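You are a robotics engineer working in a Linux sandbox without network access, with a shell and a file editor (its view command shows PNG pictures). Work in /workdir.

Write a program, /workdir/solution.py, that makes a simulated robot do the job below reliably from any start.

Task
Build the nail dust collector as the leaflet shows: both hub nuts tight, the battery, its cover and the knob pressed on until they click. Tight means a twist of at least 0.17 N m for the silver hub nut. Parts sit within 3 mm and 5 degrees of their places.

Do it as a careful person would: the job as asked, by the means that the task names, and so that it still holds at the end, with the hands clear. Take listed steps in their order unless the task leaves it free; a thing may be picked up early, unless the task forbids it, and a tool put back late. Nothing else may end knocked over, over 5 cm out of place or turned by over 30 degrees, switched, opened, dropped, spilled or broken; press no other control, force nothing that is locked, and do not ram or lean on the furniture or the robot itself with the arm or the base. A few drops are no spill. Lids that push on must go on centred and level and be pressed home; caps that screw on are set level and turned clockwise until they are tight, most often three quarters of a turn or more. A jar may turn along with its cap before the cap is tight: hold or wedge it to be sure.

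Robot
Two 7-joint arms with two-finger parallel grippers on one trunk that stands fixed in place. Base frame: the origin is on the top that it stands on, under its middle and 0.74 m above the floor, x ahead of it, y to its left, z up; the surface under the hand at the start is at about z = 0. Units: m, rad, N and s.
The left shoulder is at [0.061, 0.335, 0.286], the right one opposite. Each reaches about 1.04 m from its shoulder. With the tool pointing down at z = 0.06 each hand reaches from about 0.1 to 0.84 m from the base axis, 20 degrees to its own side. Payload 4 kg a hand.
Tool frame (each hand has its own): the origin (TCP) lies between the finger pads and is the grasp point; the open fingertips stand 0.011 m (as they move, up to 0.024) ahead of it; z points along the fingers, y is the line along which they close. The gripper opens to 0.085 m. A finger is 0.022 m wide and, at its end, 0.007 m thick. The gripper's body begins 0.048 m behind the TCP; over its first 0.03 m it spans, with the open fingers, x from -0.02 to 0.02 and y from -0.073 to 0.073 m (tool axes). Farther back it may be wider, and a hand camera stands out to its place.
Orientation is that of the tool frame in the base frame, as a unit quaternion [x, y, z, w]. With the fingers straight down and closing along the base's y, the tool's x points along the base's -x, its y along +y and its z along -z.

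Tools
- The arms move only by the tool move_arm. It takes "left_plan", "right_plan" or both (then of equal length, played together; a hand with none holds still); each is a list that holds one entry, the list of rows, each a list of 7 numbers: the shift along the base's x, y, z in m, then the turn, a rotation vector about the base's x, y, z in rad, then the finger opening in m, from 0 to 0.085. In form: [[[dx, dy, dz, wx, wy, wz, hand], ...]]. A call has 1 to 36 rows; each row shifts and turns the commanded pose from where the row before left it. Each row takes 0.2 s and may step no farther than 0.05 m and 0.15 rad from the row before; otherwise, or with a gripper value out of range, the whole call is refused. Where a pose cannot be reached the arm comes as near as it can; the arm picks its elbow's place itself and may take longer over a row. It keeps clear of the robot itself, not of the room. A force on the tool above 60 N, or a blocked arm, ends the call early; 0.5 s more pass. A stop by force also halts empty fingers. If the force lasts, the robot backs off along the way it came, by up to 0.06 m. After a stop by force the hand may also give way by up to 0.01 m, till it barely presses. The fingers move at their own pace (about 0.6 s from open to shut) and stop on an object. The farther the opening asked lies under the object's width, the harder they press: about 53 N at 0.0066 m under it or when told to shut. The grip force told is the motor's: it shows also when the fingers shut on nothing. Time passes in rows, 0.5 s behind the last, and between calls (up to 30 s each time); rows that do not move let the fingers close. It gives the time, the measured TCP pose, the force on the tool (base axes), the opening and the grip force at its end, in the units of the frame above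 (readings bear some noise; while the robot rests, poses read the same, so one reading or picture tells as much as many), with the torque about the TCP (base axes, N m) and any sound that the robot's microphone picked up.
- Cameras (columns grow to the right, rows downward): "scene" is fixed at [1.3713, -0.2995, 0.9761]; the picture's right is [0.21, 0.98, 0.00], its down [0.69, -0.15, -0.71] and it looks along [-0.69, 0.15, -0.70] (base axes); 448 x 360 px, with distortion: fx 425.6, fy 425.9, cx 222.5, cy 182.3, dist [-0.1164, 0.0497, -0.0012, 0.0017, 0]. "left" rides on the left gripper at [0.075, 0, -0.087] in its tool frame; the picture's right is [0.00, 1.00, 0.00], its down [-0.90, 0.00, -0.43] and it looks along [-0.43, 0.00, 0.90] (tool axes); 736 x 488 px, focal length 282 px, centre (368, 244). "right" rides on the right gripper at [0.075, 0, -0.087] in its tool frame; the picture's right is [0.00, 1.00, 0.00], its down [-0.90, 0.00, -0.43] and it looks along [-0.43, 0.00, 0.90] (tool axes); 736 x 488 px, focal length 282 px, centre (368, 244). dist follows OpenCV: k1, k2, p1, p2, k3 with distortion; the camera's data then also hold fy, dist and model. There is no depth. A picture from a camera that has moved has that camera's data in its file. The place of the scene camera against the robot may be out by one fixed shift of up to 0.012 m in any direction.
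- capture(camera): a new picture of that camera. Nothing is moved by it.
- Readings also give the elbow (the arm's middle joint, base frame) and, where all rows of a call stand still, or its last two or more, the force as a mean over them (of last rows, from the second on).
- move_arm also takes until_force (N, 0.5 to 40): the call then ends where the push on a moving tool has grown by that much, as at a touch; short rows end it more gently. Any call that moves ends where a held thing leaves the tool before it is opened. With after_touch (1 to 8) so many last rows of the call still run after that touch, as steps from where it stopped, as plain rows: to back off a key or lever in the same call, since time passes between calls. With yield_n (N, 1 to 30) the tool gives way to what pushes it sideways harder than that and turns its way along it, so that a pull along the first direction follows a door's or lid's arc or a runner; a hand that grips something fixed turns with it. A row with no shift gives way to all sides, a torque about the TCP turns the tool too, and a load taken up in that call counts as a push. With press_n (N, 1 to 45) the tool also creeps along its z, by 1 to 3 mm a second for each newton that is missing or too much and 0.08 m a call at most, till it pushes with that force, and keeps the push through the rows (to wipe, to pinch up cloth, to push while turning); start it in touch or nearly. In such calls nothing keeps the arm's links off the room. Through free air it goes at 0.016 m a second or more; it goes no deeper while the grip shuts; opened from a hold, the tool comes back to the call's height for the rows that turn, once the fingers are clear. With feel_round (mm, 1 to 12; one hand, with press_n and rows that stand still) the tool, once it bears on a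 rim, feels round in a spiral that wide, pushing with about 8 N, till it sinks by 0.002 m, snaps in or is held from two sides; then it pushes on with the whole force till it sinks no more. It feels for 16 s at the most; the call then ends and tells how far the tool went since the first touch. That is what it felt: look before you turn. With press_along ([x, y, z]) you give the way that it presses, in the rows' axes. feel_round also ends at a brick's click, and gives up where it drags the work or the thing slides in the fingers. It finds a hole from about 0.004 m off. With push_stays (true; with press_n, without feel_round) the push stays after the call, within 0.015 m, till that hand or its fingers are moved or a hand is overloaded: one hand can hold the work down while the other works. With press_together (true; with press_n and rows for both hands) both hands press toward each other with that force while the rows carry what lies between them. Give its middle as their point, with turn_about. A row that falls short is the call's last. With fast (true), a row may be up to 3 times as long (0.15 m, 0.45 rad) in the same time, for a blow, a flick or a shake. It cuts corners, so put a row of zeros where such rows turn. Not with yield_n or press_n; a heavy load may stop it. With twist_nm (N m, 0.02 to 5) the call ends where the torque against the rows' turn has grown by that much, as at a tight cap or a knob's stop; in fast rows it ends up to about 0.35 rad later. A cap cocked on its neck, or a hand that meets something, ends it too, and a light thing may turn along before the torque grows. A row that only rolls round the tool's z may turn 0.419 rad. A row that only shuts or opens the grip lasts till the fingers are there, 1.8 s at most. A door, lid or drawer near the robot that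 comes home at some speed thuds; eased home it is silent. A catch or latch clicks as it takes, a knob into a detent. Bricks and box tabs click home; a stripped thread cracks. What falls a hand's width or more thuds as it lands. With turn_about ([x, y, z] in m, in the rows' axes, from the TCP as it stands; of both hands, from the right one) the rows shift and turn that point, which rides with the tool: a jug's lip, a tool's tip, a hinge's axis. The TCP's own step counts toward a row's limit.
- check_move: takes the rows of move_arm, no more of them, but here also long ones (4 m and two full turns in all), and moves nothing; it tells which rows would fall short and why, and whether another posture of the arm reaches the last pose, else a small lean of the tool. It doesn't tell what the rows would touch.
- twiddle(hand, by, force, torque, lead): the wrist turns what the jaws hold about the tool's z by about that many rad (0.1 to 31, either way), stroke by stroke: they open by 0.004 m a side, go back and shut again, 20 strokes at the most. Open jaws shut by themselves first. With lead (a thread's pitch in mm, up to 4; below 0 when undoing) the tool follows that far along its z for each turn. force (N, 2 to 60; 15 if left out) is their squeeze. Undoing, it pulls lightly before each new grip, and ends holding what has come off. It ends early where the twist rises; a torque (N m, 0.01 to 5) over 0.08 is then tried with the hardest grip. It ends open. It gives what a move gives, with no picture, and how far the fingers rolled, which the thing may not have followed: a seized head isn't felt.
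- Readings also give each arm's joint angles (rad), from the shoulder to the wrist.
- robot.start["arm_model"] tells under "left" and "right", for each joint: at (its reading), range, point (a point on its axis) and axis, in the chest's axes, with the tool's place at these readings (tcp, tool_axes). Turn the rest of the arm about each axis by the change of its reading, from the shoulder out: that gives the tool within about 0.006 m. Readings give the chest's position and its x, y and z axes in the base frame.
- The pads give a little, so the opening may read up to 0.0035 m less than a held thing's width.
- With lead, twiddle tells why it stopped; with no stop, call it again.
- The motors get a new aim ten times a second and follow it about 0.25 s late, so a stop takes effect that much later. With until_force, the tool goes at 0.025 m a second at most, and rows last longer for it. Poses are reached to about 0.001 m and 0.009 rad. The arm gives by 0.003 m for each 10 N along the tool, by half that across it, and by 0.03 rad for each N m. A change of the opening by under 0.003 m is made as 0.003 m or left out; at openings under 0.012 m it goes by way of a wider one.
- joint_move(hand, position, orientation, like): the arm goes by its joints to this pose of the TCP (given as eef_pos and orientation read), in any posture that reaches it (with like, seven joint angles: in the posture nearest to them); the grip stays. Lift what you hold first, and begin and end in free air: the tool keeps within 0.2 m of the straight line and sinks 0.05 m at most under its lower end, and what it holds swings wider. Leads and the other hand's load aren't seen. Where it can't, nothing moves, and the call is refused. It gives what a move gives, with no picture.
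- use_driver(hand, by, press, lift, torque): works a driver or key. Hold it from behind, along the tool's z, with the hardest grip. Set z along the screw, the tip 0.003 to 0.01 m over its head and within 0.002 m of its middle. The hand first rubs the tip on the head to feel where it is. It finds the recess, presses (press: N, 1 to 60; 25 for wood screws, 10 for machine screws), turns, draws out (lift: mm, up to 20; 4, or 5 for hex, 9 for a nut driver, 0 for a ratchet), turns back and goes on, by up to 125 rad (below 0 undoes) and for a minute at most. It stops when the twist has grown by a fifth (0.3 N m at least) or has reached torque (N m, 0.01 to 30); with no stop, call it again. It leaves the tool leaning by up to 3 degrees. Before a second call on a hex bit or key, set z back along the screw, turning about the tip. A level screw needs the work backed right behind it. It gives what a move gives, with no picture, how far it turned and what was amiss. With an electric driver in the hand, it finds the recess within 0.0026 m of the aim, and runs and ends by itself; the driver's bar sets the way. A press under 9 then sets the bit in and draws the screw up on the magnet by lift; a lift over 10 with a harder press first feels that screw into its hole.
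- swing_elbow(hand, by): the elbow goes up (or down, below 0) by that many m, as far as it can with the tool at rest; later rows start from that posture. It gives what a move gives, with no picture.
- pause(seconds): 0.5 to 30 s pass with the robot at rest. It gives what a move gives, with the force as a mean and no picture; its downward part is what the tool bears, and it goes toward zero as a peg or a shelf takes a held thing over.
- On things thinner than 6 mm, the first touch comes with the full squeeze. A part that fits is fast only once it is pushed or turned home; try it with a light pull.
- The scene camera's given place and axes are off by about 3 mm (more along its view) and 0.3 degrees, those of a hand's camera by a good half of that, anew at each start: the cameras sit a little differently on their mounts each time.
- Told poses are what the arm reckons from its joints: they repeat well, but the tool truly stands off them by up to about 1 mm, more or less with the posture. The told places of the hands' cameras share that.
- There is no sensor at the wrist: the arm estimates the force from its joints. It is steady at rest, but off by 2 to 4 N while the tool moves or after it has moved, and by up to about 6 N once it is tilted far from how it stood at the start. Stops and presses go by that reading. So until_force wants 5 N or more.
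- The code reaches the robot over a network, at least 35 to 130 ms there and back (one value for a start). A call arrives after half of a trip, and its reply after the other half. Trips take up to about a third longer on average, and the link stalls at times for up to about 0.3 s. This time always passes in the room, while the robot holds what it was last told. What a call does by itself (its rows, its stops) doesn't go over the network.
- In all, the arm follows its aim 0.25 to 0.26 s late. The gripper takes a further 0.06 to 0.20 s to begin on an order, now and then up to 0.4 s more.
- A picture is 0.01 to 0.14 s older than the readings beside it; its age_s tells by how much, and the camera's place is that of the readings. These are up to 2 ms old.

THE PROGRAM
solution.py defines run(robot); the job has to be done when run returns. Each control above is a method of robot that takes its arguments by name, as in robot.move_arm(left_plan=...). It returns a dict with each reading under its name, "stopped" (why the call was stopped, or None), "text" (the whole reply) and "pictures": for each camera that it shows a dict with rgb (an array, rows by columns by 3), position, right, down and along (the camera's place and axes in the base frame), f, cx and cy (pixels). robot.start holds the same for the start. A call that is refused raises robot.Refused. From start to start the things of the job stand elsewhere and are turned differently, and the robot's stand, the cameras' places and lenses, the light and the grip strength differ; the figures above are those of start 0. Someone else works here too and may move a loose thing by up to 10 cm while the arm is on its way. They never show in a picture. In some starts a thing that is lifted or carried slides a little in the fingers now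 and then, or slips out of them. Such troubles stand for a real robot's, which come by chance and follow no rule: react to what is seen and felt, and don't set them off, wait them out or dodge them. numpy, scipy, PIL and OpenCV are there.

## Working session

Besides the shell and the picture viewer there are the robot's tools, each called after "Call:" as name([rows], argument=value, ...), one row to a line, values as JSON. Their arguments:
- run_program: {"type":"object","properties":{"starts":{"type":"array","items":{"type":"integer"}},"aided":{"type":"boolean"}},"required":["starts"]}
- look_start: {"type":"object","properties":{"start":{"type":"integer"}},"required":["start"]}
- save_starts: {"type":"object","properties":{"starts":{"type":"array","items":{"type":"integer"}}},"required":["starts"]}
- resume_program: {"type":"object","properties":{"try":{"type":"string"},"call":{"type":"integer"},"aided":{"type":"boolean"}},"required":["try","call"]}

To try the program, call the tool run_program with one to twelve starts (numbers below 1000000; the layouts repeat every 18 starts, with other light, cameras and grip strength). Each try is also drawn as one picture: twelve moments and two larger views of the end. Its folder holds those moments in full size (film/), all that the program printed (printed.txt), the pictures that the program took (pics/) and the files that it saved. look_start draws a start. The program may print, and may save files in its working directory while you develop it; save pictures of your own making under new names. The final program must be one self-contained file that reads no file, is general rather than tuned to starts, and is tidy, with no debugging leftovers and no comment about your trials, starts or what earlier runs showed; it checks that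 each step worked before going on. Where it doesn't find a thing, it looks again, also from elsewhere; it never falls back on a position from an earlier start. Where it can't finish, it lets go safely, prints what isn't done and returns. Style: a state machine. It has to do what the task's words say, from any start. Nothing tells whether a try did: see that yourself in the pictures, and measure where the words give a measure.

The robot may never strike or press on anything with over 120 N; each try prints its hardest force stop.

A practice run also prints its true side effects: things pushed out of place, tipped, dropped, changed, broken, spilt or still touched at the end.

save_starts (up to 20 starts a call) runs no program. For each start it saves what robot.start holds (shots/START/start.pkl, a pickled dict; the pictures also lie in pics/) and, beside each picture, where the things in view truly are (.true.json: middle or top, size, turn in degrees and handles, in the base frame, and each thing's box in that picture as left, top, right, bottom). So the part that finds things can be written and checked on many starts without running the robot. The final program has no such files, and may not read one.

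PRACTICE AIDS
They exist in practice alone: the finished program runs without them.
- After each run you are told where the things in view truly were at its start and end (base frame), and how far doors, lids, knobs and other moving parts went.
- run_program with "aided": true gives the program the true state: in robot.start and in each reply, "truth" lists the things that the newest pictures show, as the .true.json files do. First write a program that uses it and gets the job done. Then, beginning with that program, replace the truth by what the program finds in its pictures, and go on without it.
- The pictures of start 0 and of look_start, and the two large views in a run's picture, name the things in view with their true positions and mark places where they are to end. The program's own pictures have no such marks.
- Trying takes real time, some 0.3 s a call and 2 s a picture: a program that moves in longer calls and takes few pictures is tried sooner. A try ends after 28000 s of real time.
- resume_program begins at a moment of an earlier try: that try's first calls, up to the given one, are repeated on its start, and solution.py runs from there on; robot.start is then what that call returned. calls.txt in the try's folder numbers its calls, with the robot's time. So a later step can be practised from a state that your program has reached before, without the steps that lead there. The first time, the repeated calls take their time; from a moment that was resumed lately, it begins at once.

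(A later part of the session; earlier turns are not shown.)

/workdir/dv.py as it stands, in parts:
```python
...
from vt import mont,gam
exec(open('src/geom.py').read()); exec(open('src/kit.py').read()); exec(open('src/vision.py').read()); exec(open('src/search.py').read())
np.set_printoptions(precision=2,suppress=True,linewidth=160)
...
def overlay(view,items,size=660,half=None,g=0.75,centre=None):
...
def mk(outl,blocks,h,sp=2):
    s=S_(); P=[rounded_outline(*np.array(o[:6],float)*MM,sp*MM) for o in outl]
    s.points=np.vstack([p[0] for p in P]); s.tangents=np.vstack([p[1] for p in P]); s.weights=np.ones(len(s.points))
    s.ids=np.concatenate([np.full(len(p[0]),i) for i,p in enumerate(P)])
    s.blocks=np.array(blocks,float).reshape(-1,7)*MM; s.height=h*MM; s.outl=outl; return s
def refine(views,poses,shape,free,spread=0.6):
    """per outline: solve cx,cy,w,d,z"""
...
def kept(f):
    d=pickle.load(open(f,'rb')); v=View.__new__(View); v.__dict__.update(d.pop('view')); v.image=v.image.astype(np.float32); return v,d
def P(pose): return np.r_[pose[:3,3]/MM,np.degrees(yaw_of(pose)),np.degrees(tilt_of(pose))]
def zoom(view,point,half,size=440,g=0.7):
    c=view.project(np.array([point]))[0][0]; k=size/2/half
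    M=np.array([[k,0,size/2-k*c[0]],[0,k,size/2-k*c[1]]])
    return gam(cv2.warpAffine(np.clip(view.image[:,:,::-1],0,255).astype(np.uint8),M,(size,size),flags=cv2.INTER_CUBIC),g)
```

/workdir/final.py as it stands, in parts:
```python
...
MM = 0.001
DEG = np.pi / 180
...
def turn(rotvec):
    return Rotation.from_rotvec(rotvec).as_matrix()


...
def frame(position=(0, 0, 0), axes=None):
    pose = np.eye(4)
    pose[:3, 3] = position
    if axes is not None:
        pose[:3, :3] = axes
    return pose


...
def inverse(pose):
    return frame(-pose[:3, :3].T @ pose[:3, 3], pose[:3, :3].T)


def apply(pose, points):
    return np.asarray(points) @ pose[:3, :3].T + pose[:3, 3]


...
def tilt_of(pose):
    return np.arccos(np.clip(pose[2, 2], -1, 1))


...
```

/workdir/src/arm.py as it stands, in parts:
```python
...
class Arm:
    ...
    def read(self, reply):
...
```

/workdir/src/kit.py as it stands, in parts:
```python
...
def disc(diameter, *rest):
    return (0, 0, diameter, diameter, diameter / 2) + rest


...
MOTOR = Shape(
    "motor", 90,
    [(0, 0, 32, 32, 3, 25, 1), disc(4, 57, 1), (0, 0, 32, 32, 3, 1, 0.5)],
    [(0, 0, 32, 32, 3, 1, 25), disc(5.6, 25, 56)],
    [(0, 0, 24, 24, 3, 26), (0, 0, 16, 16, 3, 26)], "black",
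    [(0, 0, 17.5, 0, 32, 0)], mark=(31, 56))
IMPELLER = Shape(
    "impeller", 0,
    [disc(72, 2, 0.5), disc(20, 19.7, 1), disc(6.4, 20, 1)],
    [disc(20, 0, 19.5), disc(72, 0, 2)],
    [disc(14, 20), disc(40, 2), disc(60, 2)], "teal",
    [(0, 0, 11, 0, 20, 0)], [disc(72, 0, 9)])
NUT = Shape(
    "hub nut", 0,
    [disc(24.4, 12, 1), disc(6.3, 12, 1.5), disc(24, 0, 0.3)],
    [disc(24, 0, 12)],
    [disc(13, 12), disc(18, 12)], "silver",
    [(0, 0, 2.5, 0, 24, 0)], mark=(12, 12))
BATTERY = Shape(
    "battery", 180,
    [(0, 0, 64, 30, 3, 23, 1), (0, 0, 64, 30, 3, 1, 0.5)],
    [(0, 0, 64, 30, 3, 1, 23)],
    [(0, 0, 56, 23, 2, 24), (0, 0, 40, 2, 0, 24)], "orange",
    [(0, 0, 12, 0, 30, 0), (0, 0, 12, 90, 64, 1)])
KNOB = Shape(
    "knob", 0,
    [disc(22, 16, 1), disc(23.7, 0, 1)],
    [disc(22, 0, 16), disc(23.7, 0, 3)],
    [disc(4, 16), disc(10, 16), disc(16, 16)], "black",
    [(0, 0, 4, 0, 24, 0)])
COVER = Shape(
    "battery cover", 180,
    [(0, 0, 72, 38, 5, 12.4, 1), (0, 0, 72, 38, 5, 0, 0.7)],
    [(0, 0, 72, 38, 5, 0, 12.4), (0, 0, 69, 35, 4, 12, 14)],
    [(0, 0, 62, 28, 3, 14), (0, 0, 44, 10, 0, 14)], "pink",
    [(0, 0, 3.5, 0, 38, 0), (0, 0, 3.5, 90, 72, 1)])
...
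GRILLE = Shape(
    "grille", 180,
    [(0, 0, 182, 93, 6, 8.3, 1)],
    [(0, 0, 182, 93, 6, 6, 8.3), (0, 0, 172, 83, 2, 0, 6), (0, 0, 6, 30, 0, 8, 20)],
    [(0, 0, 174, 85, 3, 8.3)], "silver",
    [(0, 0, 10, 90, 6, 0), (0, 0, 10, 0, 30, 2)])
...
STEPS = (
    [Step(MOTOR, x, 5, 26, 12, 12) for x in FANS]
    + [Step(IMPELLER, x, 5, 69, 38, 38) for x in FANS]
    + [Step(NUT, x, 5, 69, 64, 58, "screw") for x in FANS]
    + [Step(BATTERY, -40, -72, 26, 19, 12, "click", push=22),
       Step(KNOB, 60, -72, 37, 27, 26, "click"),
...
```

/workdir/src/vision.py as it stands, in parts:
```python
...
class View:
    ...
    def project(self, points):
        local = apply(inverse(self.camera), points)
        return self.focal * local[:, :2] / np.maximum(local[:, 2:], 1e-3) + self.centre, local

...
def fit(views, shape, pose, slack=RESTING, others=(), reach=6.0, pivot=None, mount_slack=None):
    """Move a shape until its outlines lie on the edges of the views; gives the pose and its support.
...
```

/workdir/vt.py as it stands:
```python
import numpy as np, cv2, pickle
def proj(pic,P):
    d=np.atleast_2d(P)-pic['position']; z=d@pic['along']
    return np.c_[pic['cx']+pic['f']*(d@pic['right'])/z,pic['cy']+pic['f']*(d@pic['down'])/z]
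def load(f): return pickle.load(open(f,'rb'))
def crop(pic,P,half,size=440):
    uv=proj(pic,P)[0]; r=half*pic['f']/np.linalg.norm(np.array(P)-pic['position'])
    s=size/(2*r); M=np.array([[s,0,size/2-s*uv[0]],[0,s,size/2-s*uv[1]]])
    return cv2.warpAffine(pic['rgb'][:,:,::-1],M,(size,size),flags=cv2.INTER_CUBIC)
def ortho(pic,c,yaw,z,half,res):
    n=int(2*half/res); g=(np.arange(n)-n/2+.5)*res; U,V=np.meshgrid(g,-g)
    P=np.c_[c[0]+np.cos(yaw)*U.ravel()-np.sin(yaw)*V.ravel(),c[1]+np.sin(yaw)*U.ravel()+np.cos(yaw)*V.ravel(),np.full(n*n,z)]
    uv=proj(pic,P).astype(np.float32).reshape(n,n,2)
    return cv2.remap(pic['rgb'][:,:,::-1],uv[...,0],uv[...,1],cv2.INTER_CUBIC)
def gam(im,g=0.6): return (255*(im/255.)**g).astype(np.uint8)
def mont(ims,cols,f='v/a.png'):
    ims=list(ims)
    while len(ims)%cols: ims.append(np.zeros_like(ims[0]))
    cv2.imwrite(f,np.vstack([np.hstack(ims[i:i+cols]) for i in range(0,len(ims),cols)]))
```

```bash
cd /workdir; cat > /tmp/a.py <<'E'
exec(open('dv.py').read())
V=[];Ps=[]
for run,a,b in (('012_start4',47,51),('012_start1',64,68)):
    v,d=kept(f'runs/{run}/v{b:04d}.pkl'); held=d['held']; V.append(v); Ps.append(v.tool@held)
    v,d=kept(f'runs/{run}/v{a:04d}.pkl'); V.append(v); Ps.append(v.tool@held)
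    v,d=kept(f'runs/{run}/v0042.pkl'); V.append(v); Ps.append(V[-2].tool@held)
outl=[(0,0,32,32,3,25),(0,0,30,30,2,26),(0,0,4,4,2,57),(0,0,32,32,3,1),(0,0,32,32,3,20),(0,0,32,32,3,5.5)]
blocks=[(0,0,32,32,3,1,25),(0,0,5.6,5.6,2.8,25,56)]
for it in range(3):
    S=mk(outl,blocks,25,1)
    Ps=[fit([v],S,p,reach=2)[0] for v,p in zip(V,Ps)]
    R=refine(V,Ps,S,['','wd','wz','z','z','z'])
    outl=[r[0] for r in R]
    print([(np.round(r[0][2:],1).tolist(),round(float(r[1]),2),r[2]) for r in R])
S=mk(outl,blocks,25,1)
mont([overlay(V[i],[(S,Ps[i])],size=580,g=.6) for i in range(6)],3)
E
python /tmp/a.py
```

```text
[([32.0, 32.0, 3.0, 25.0], 0.72, 480), ([30.2, 30.2, 2.0, 26.0], 0.72, 454), ([4.1, 4.1, 2.0, 57.1], 0.75, 96), ([32.0, 32.0, 3.0, 0.9], 0.8, 221), ([32.0, 32.0, 3.0, 19.5], 0.75, 218), ([32.0, 32.0, 3.0, 6.3], 0.65, 221)]
[([32.0, 32.0, 3.0, 25.0], 0.72, 480), ([30.2, 30.3, 2.0, 26.0], 0.73, 455), ([4.1, 4.1, 2.0, 57.1], 0.75, 96), ([32.0, 32.0, 3.0, 0.9], 0.8, 221), ([32.0, 32.0, 3.0, 19.4], 0.81, 218), ([32.0, 32.0, 3.0, 6.4], 0.77, 221)]
[([32.0, 32.0, 3.0, 25.0], 0.72, 480), ([30.2, 30.4, 2.0, 26.0], 0.73, 453), ([4.1, 4.1, 2.0, 57.1], 0.74, 96), ([32.0, 32.0, 3.0, 0.9], 0.8, 221), ([32.0, 32.0, 3.0, 19.4], 0.81, 218), ([32.0, 32.0, 3.0, 6.4], 0.76, 221)]
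```

View /workdir/v/a.png

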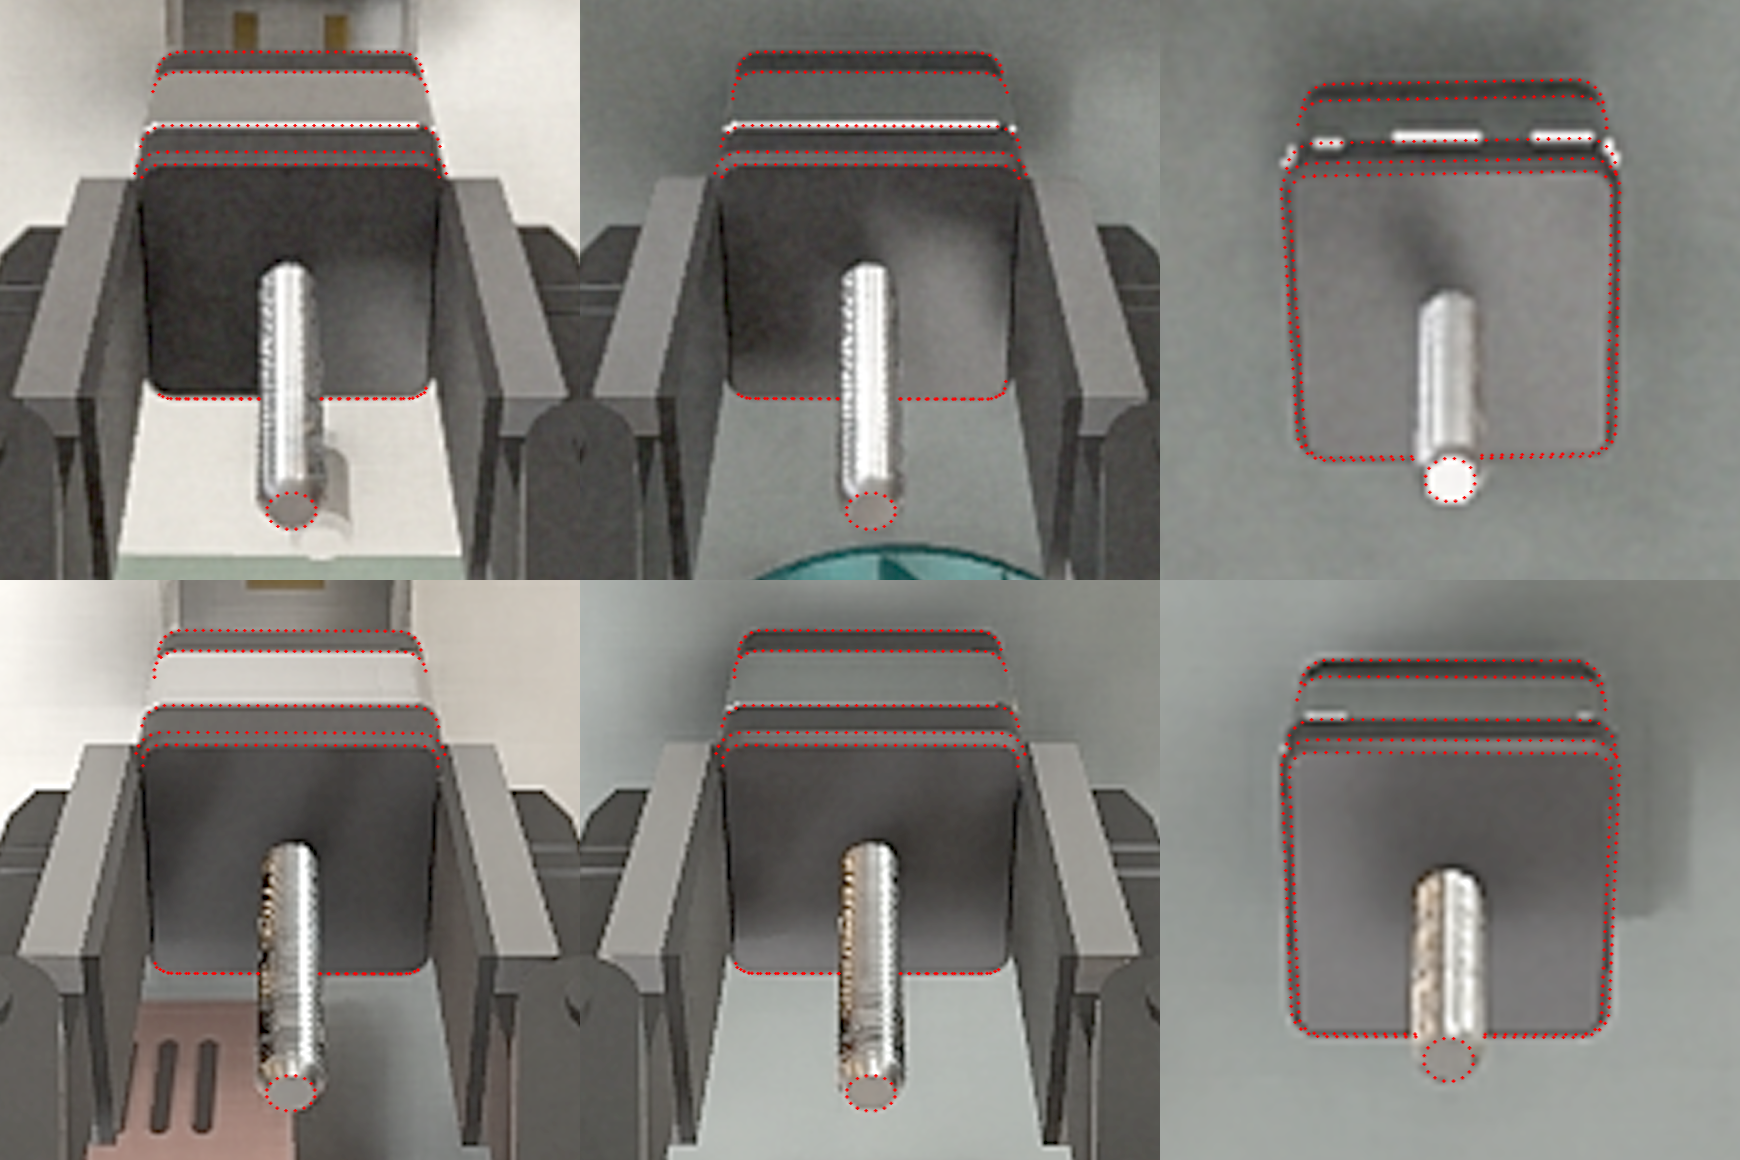

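```bash
cd /workdir; python - <<'E'
def sub(f,a,b):
    s=open(f).read(); assert s.count(a)==1,(f,a,s.count(a)); open(f,'w').write(s.replace(a,b))
sub('src/kit.py','''    [(0, 0, 32, 32, 3, 25, 1), disc(4, 57, 1), (0, 0, 32, 32, 3, 1, 0.5)],''','''    [(0, 0, 32, 32, 3, 25, 0.8), (0, 0, 30.2, 30.2, 2, 26, 0.4), disc(4, 57, 1.5)]
    + [(0, 0, 32, 32, 3, z, 0.6) for z in (19.4, 6.4, 1)],''')
E
cat >> src/vision.py <<'E'


PADS = frame((0, 0, 15 * MM))


def fit_held(view, shape, guess, reach):
    """Fit a part's pose in the tool's frame; it can slide along the pads and swing between them."""
    slack = np.array([0.5 * MM, 0.15 * MM, 0.7 * MM, 0.1 * DEG, 1.2 * DEG, (0.2 if shape.period else 0.01) * DEG])
    pose, support = fit([view], shape, view.tool @ guess, slack, reach=reach, pivot=inverse(guess) @ PADS)
    return inverse(view.tool) @ pose, support


def find_held(view, shape, last):
    """A held part's pose and support; it counts as unmoved unless it fits clearly better elsewhere."""
    still = fit_held(view, shape, last, 2)
    slips = [PADS @ frame((x * MM, 0, z * MM), turn((0, swing * DEG, 0))) @ inverse(PADS)
             for x in (-3, 0, 3) for z in (0, 2.5, 5) for swing in (-12, -6, 0, 6, 12)]
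    tries = sorted((fit_held(view, shape, slip @ last, 4) for slip in slips), key=lambda entry: -entry[1])
    moved = max((fit_held(view, shape, held, 2) for held, _ in tries[:4]), key=lambda entry: entry[1])
    return moved if moved[1] > still[1] + 0.04 else still
E
cat > t3.py <<'E'
exec(open('dv.py').read())
import time
rng=np.random.default_rng(1)
items=[(STEPS[k].shape,f'runs/{"008" if k<6 else "010"}_start0/held_{k}.pkl',f'runs/{"008" if k<6 else "010"}_start0/over_{k}.pkl') for k in range(14)]
items+=[(MOTOR,'runs/012_start4/v0047.pkl','runs/012_start4/v0051.pkl'),(MOTOR,'runs/012_start1/v0064.pkl','runs/012_start1/v0068.pkl')]
def err(a,b):
    d=inverse(a)@b; return f"({np.hypot(*d[:2,3])/MM:.1f},{d[2,3]/MM:.1f},{np.degrees(tilt_of(d)):.1f})"
for sh,fa,fb in items:
    va,da=kept(fa); vb,db=kept(fb); held=db['held']
    ref,s0=fit_held(va,sh,held,2); t=time.time(); now,s1=find_held(vb,sh,ref); t=time.time()-t
    line=f"{sh.name[:8]:8s} {s0:.2f} bias{err(held,ref)} {s1:.2f} {err(ref,now)} {t:.1f}s |"
    for i in range(5):
        slip=PADS@frame((rng.uniform(-3,3)*MM,0,rng.uniform(-1,6)*MM),turn((0,rng.uniform(-10,10)*DEG*(i%2),0)))@inverse(PADS)
        h,s=find_held(vb,sh,inverse(slip)@now); line+=f" {s:.2f}{err(now,h)}"
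    print(line)
E
python t3.py
```

```text
motor    0.41 bias(1.9,0.5,3.1) 0.88 (3.5,-0.1,3.3) 0.8s | 0.88(0.0,0.1,0.0) 0.88(0.0,-0.0,0.0) 0.88(0.0,-0.1,0.0) 0.88(0.0,-0.0,0.0) 0.88(0.0,-0.1,0.0)
motor    0.65 bias(2.1,0.4,2.8) 0.88 (0.5,0.2,2.5) 0.8s | 0.88(0.0,-0.1,0.1) 0.88(0.1,-0.3,0.2) 0.85(0.3,0.5,0.1) 0.88(0.1,-0.3,0.2) 0.87(0.1,0.1,0.0)
impeller 0.83 bias(1.1,0.6,0.3) 0.86 (0.1,-0.1,0.1) 0.6s | 0.86(0.0,-0.1,0.0) 0.86(0.0,-0.0,0.0) 0.86(0.1,-0.1,0.0) 0.86(0.1,-0.1,0.0) 0.85(0.0,0.0,0.1)
impeller 0.80 bias(1.0,0.6,0.2) 0.87 (0.2,-0.2,0.0) 0.6s | 0.86(0.2,0.4,0.0) 0.88(0.1,-0.2,0.1) 0.87(0.2,-0.3,0.1) 0.88(0.1,-0.2,0.0) 0.88(0.1,-0.2,0.1)
hub nut  0.94 bias(0.8,1.0,0.8) 0.91 (0.1,-0.2,0.6) 0.5s | 0.90(0.3,0.3,0.3) 0.91(0.8,-0.9,0.6) 0.91(0.4,-0.5,0.2) 0.91(0.8,-0.8,0.4) 0.91(0.8,-0.9,0.5)
hub nut  0.91 bias(0.9,0.9,1.0) 0.90 (0.1,-0.2,0.5) 0.5s | 0.91(0.7,-0.8,0.4) 0.91(0.8,-0.9,0.3) 0.91(1.0,-1.1,0.7) 0.91(1.3,-1.4,0.9) 0.91(0.9,-1.0,0.6)
battery  0.95 bias(0.1,0.6,0.1) 0.92 (0.2,0.3,0.1) 0.5s | 0.91(0.4,-0.0,3.4) 0.93(0.9,0.4,3.8) 0.93(0.9,0.4,3.8) 0.93(0.7,0.3,3.7) 0.93(1.0,0.5,3.9)
knob     0.90 bias(0.4,0.1,0.1) 0.91 (0.1,0.1,0.0) 0.5s | 0.91(0.0,-0.0,0.0) 0.91(0.2,0.3,0.1) 0.91(0.1,0.2,0.0) 0.88(0.2,-0.4,0.7) 0.91(0.0,-0.0,0.0)
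battery  0.93 bias(0.7,-0.5,0.1) 0.94 (0.2,-0.2,0.2) 0.5s | 0.94(0.1,-0.2,0.1) 0.94(0.1,-0.1,0.1) 0.94(0.1,-0.1,0.1) 0.92(0.2,0.3,0.1) 0.94(0.1,-0.1,0.1)
shroud   0.85 bias(0.2,0.2,0.1) 0.91 (0.1,0.0,0.0) 1.0s | 0.90(0.0,0.0,0.0) 0.64(0.5,0.8,2.4) 0.91(0.0,0.0,0.0) 0.90(0.0,0.0,0.0) 0.90(0.0,0.0,0.0)
filter   0.93 bias(0.2,0.5,0.1) 0.94 (0.0,0.0,0.0) 0.7s | 0.94(0.0,-0.0,0.0) 0.94(0.0,0.0,0.0) 0.94(0.0,0.2,0.2) 0.94(0.0,-0.0,0.0) 0.94(0.0,-0.0,0.0)
filter   0.88 bias(0.2,0.5,0.4) 0.92 (0.0,0.0,0.1) 0.7s | 0.92(0.0,0.1,0.1) 0.92(0.0,-0.0,0.0) 0.91(0.0,0.2,0.2) 0.92(0.0,-0.0,0.1) 0.92(0.0,-0.0,0.1)
grille   0.97 bias(0.6,0.1,0.2) 0.91 (0.1,-2.4,0.3) 0.6s | 0.91(0.0,-0.1,0.0) 0.89(0.0,-0.1,0.3) 0.91(0.0,-0.1,0.0) 0.91(0.0,-0.1,0.0) 0.91(0.0,-0.1,0.0)
wrist re 0.69 bias(0.4,-0.3,0.2) 0.63 (0.5,-0.1,0.4) 0.9s | 0.62(0.6,0.6,0.5) 0.63(0.1,0.0,0.1) 0.60(0.9,1.3,0.7) 0.63(0.0,0.0,0.0) 0.63(0.1,0.0,0.1)
motor    0.88 bias(0.2,0.3,0.1) 0.86 (0.0,-0.3,0.3) 0.7s | 0.87(0.1,0.2,0.1) 0.86(0.0,0.0,0.0) 0.86(0.1,-0.1,0.0) 0.86(0.0,0.0,0.0) 0.86(0.0,-0.0,0.0)
motor    0.92 bias(0.0,0.3,0.3) 0.78 (0.2,0.1,0.2) 0.7s | 0.80(0.1,-0.2,0.1) 0.79(0.1,-0.1,0.1) 0.79(0.1,-0.1,0.1) 0.80(0.1,-0.2,0.1) 0.79(0.0,-0.1,0.0)
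```

```bash
cd /workdir; cat > /tmp/a.py <<'E'
exec(open('dv.py').read())
va,da=kept('runs/010_start0/held_6.pkl'); vb,db=kept('runs/010_start0/over_6.pkl'); sh=BATTERY
ref,s0=fit_held(va,sh,db['held'],2); a,s1=fit_held(vb,sh,ref,2)
c=max((fit_held(vb,sh,PADS@frame((0,0,0),turn((0,w*DEG,0)))@inverse(PADS)@ref,4) for w in (-6,6)),key=lambda e:e[1]); print(s1,c[1],P(inverse(ref)@c[0]))
cen=va.project(apply(va.tool@ref,[[0,0,.015]]))[0][0]
mont([overlay(v,[(sh,v.tool@h)],size=580,half=85,g=.8,centre=cen) for v,h in ((va,ref),(vb,a),(vb,c[0]))]+[zoom(v,apply(v.tool@ref,[0,0,.015]),85,size=580,g=.8) for v in (va,vb)],3)
E
python /tmp/a.py
```

```text
0.9173353651254718 0.9265429185018288 [-0.   -1.02  0.63 -0.08  3.87]
```

View /workdir/v/a.png

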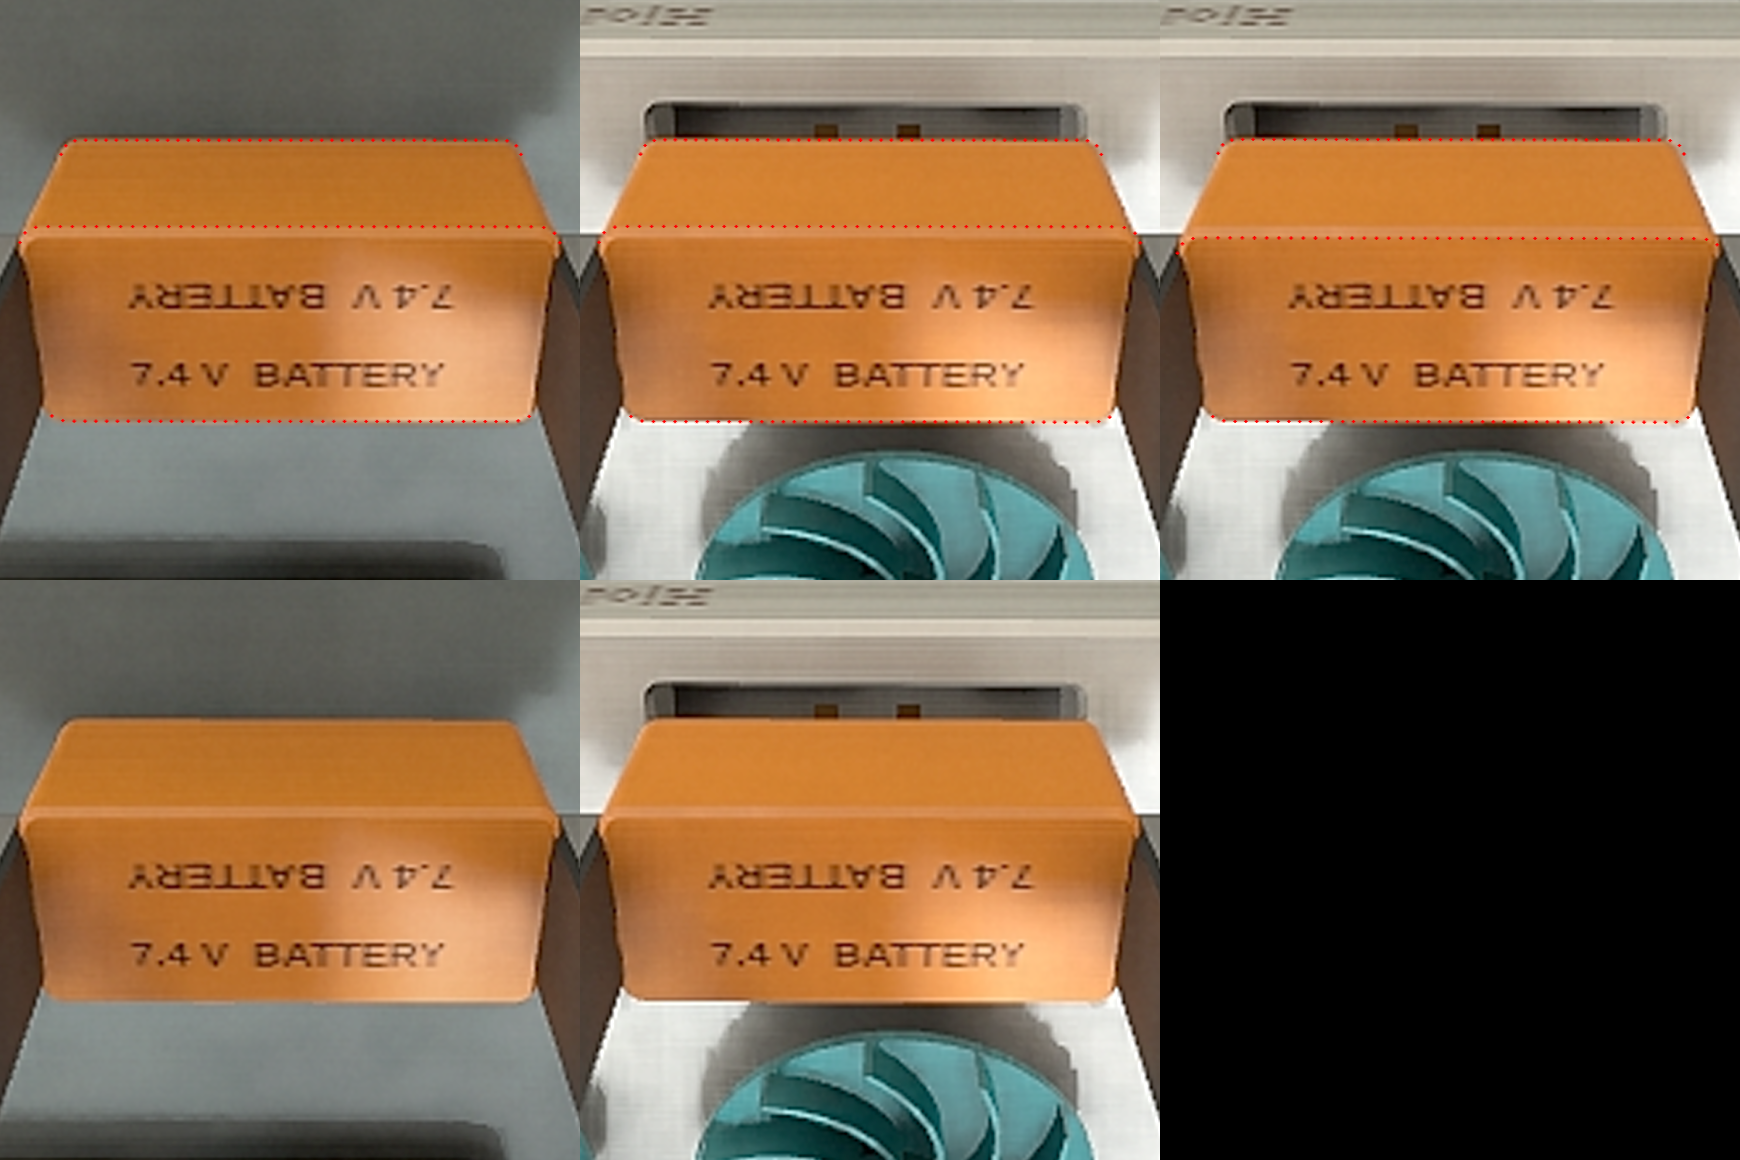

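```bash
cd /workdir; cat > /tmp/a.py <<'E'
exec(open('dv.py').read())
ims=[]
for k,sh,outl,free in ((6,BATTERY,[(0,0,64,30,3,23),(0,0,62,28,2,24),(0,0,64,30,3,1)],['','wd','z']),(8,COVER,[(0,0,72,38,5,12.4),(0,0,69,35,3.5,14),(0,0,72,38,5,0)],['z','wd','z'])):
    V=[];Ps=[]
    v,d=kept(f'runs/010_start0/pick_{k}.pkl'); V.append(v); Ps.append(d['pose'])
    for t in ('held','over'):
        v,d=kept(f'runs/010_start0/{t}_{k}.pkl'); V.append(v); Ps.append(v.tool@d['held'])
    for it in range(3):
        S=mk(outl,sh.blocks/MM,outl[0][5],1)
        Ps=[fit([v],S,p,reach=2)[0] for v,p in zip(V,Ps)]
        R=refine(V,Ps,S,free); outl=[r[0] for r in R]
    print([(np.round(r[0][2:],1).tolist(),round(float(r[1]),2),r[2]) for r in R])
    ims+=[overlay(V[i],[(S,Ps[i])],size=440,g=.8) for i in (0,2)]
for k,sh,h in ((12,GRILLE,130),(7,KNOB,50),(4,NUT,50),(2,IMPELLER,100)):
    for t in ('held','over'):
        v,d=kept(f'runs/{"010" if k>5 else "008"}_start0/{t}_{k}.pkl'); 
        if t=='held': h0=d['held']
        ims.append(zoom(v,apply(v.tool@h0,[0,0,sh.height]),h,g=.7))
mont(ims,4)
E
python /tmp/a.py
```

```text
[([64.0, 30.0, 3.0, 23.0], 0.8, 445), ([62.9, 28.4, 2.0, 24.0], 0.76, 435), ([64.0, 30.0, 3.0, 0.5], 0.82, 204)]
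[([72.0, 38.0, 5.0, 12.2], 0.77, 526), ([68.7, 34.4, 3.5, 14.0], 0.7, 546), ([72.0, 38.0, 5.0, 0.4], 0.81, 228)]
```

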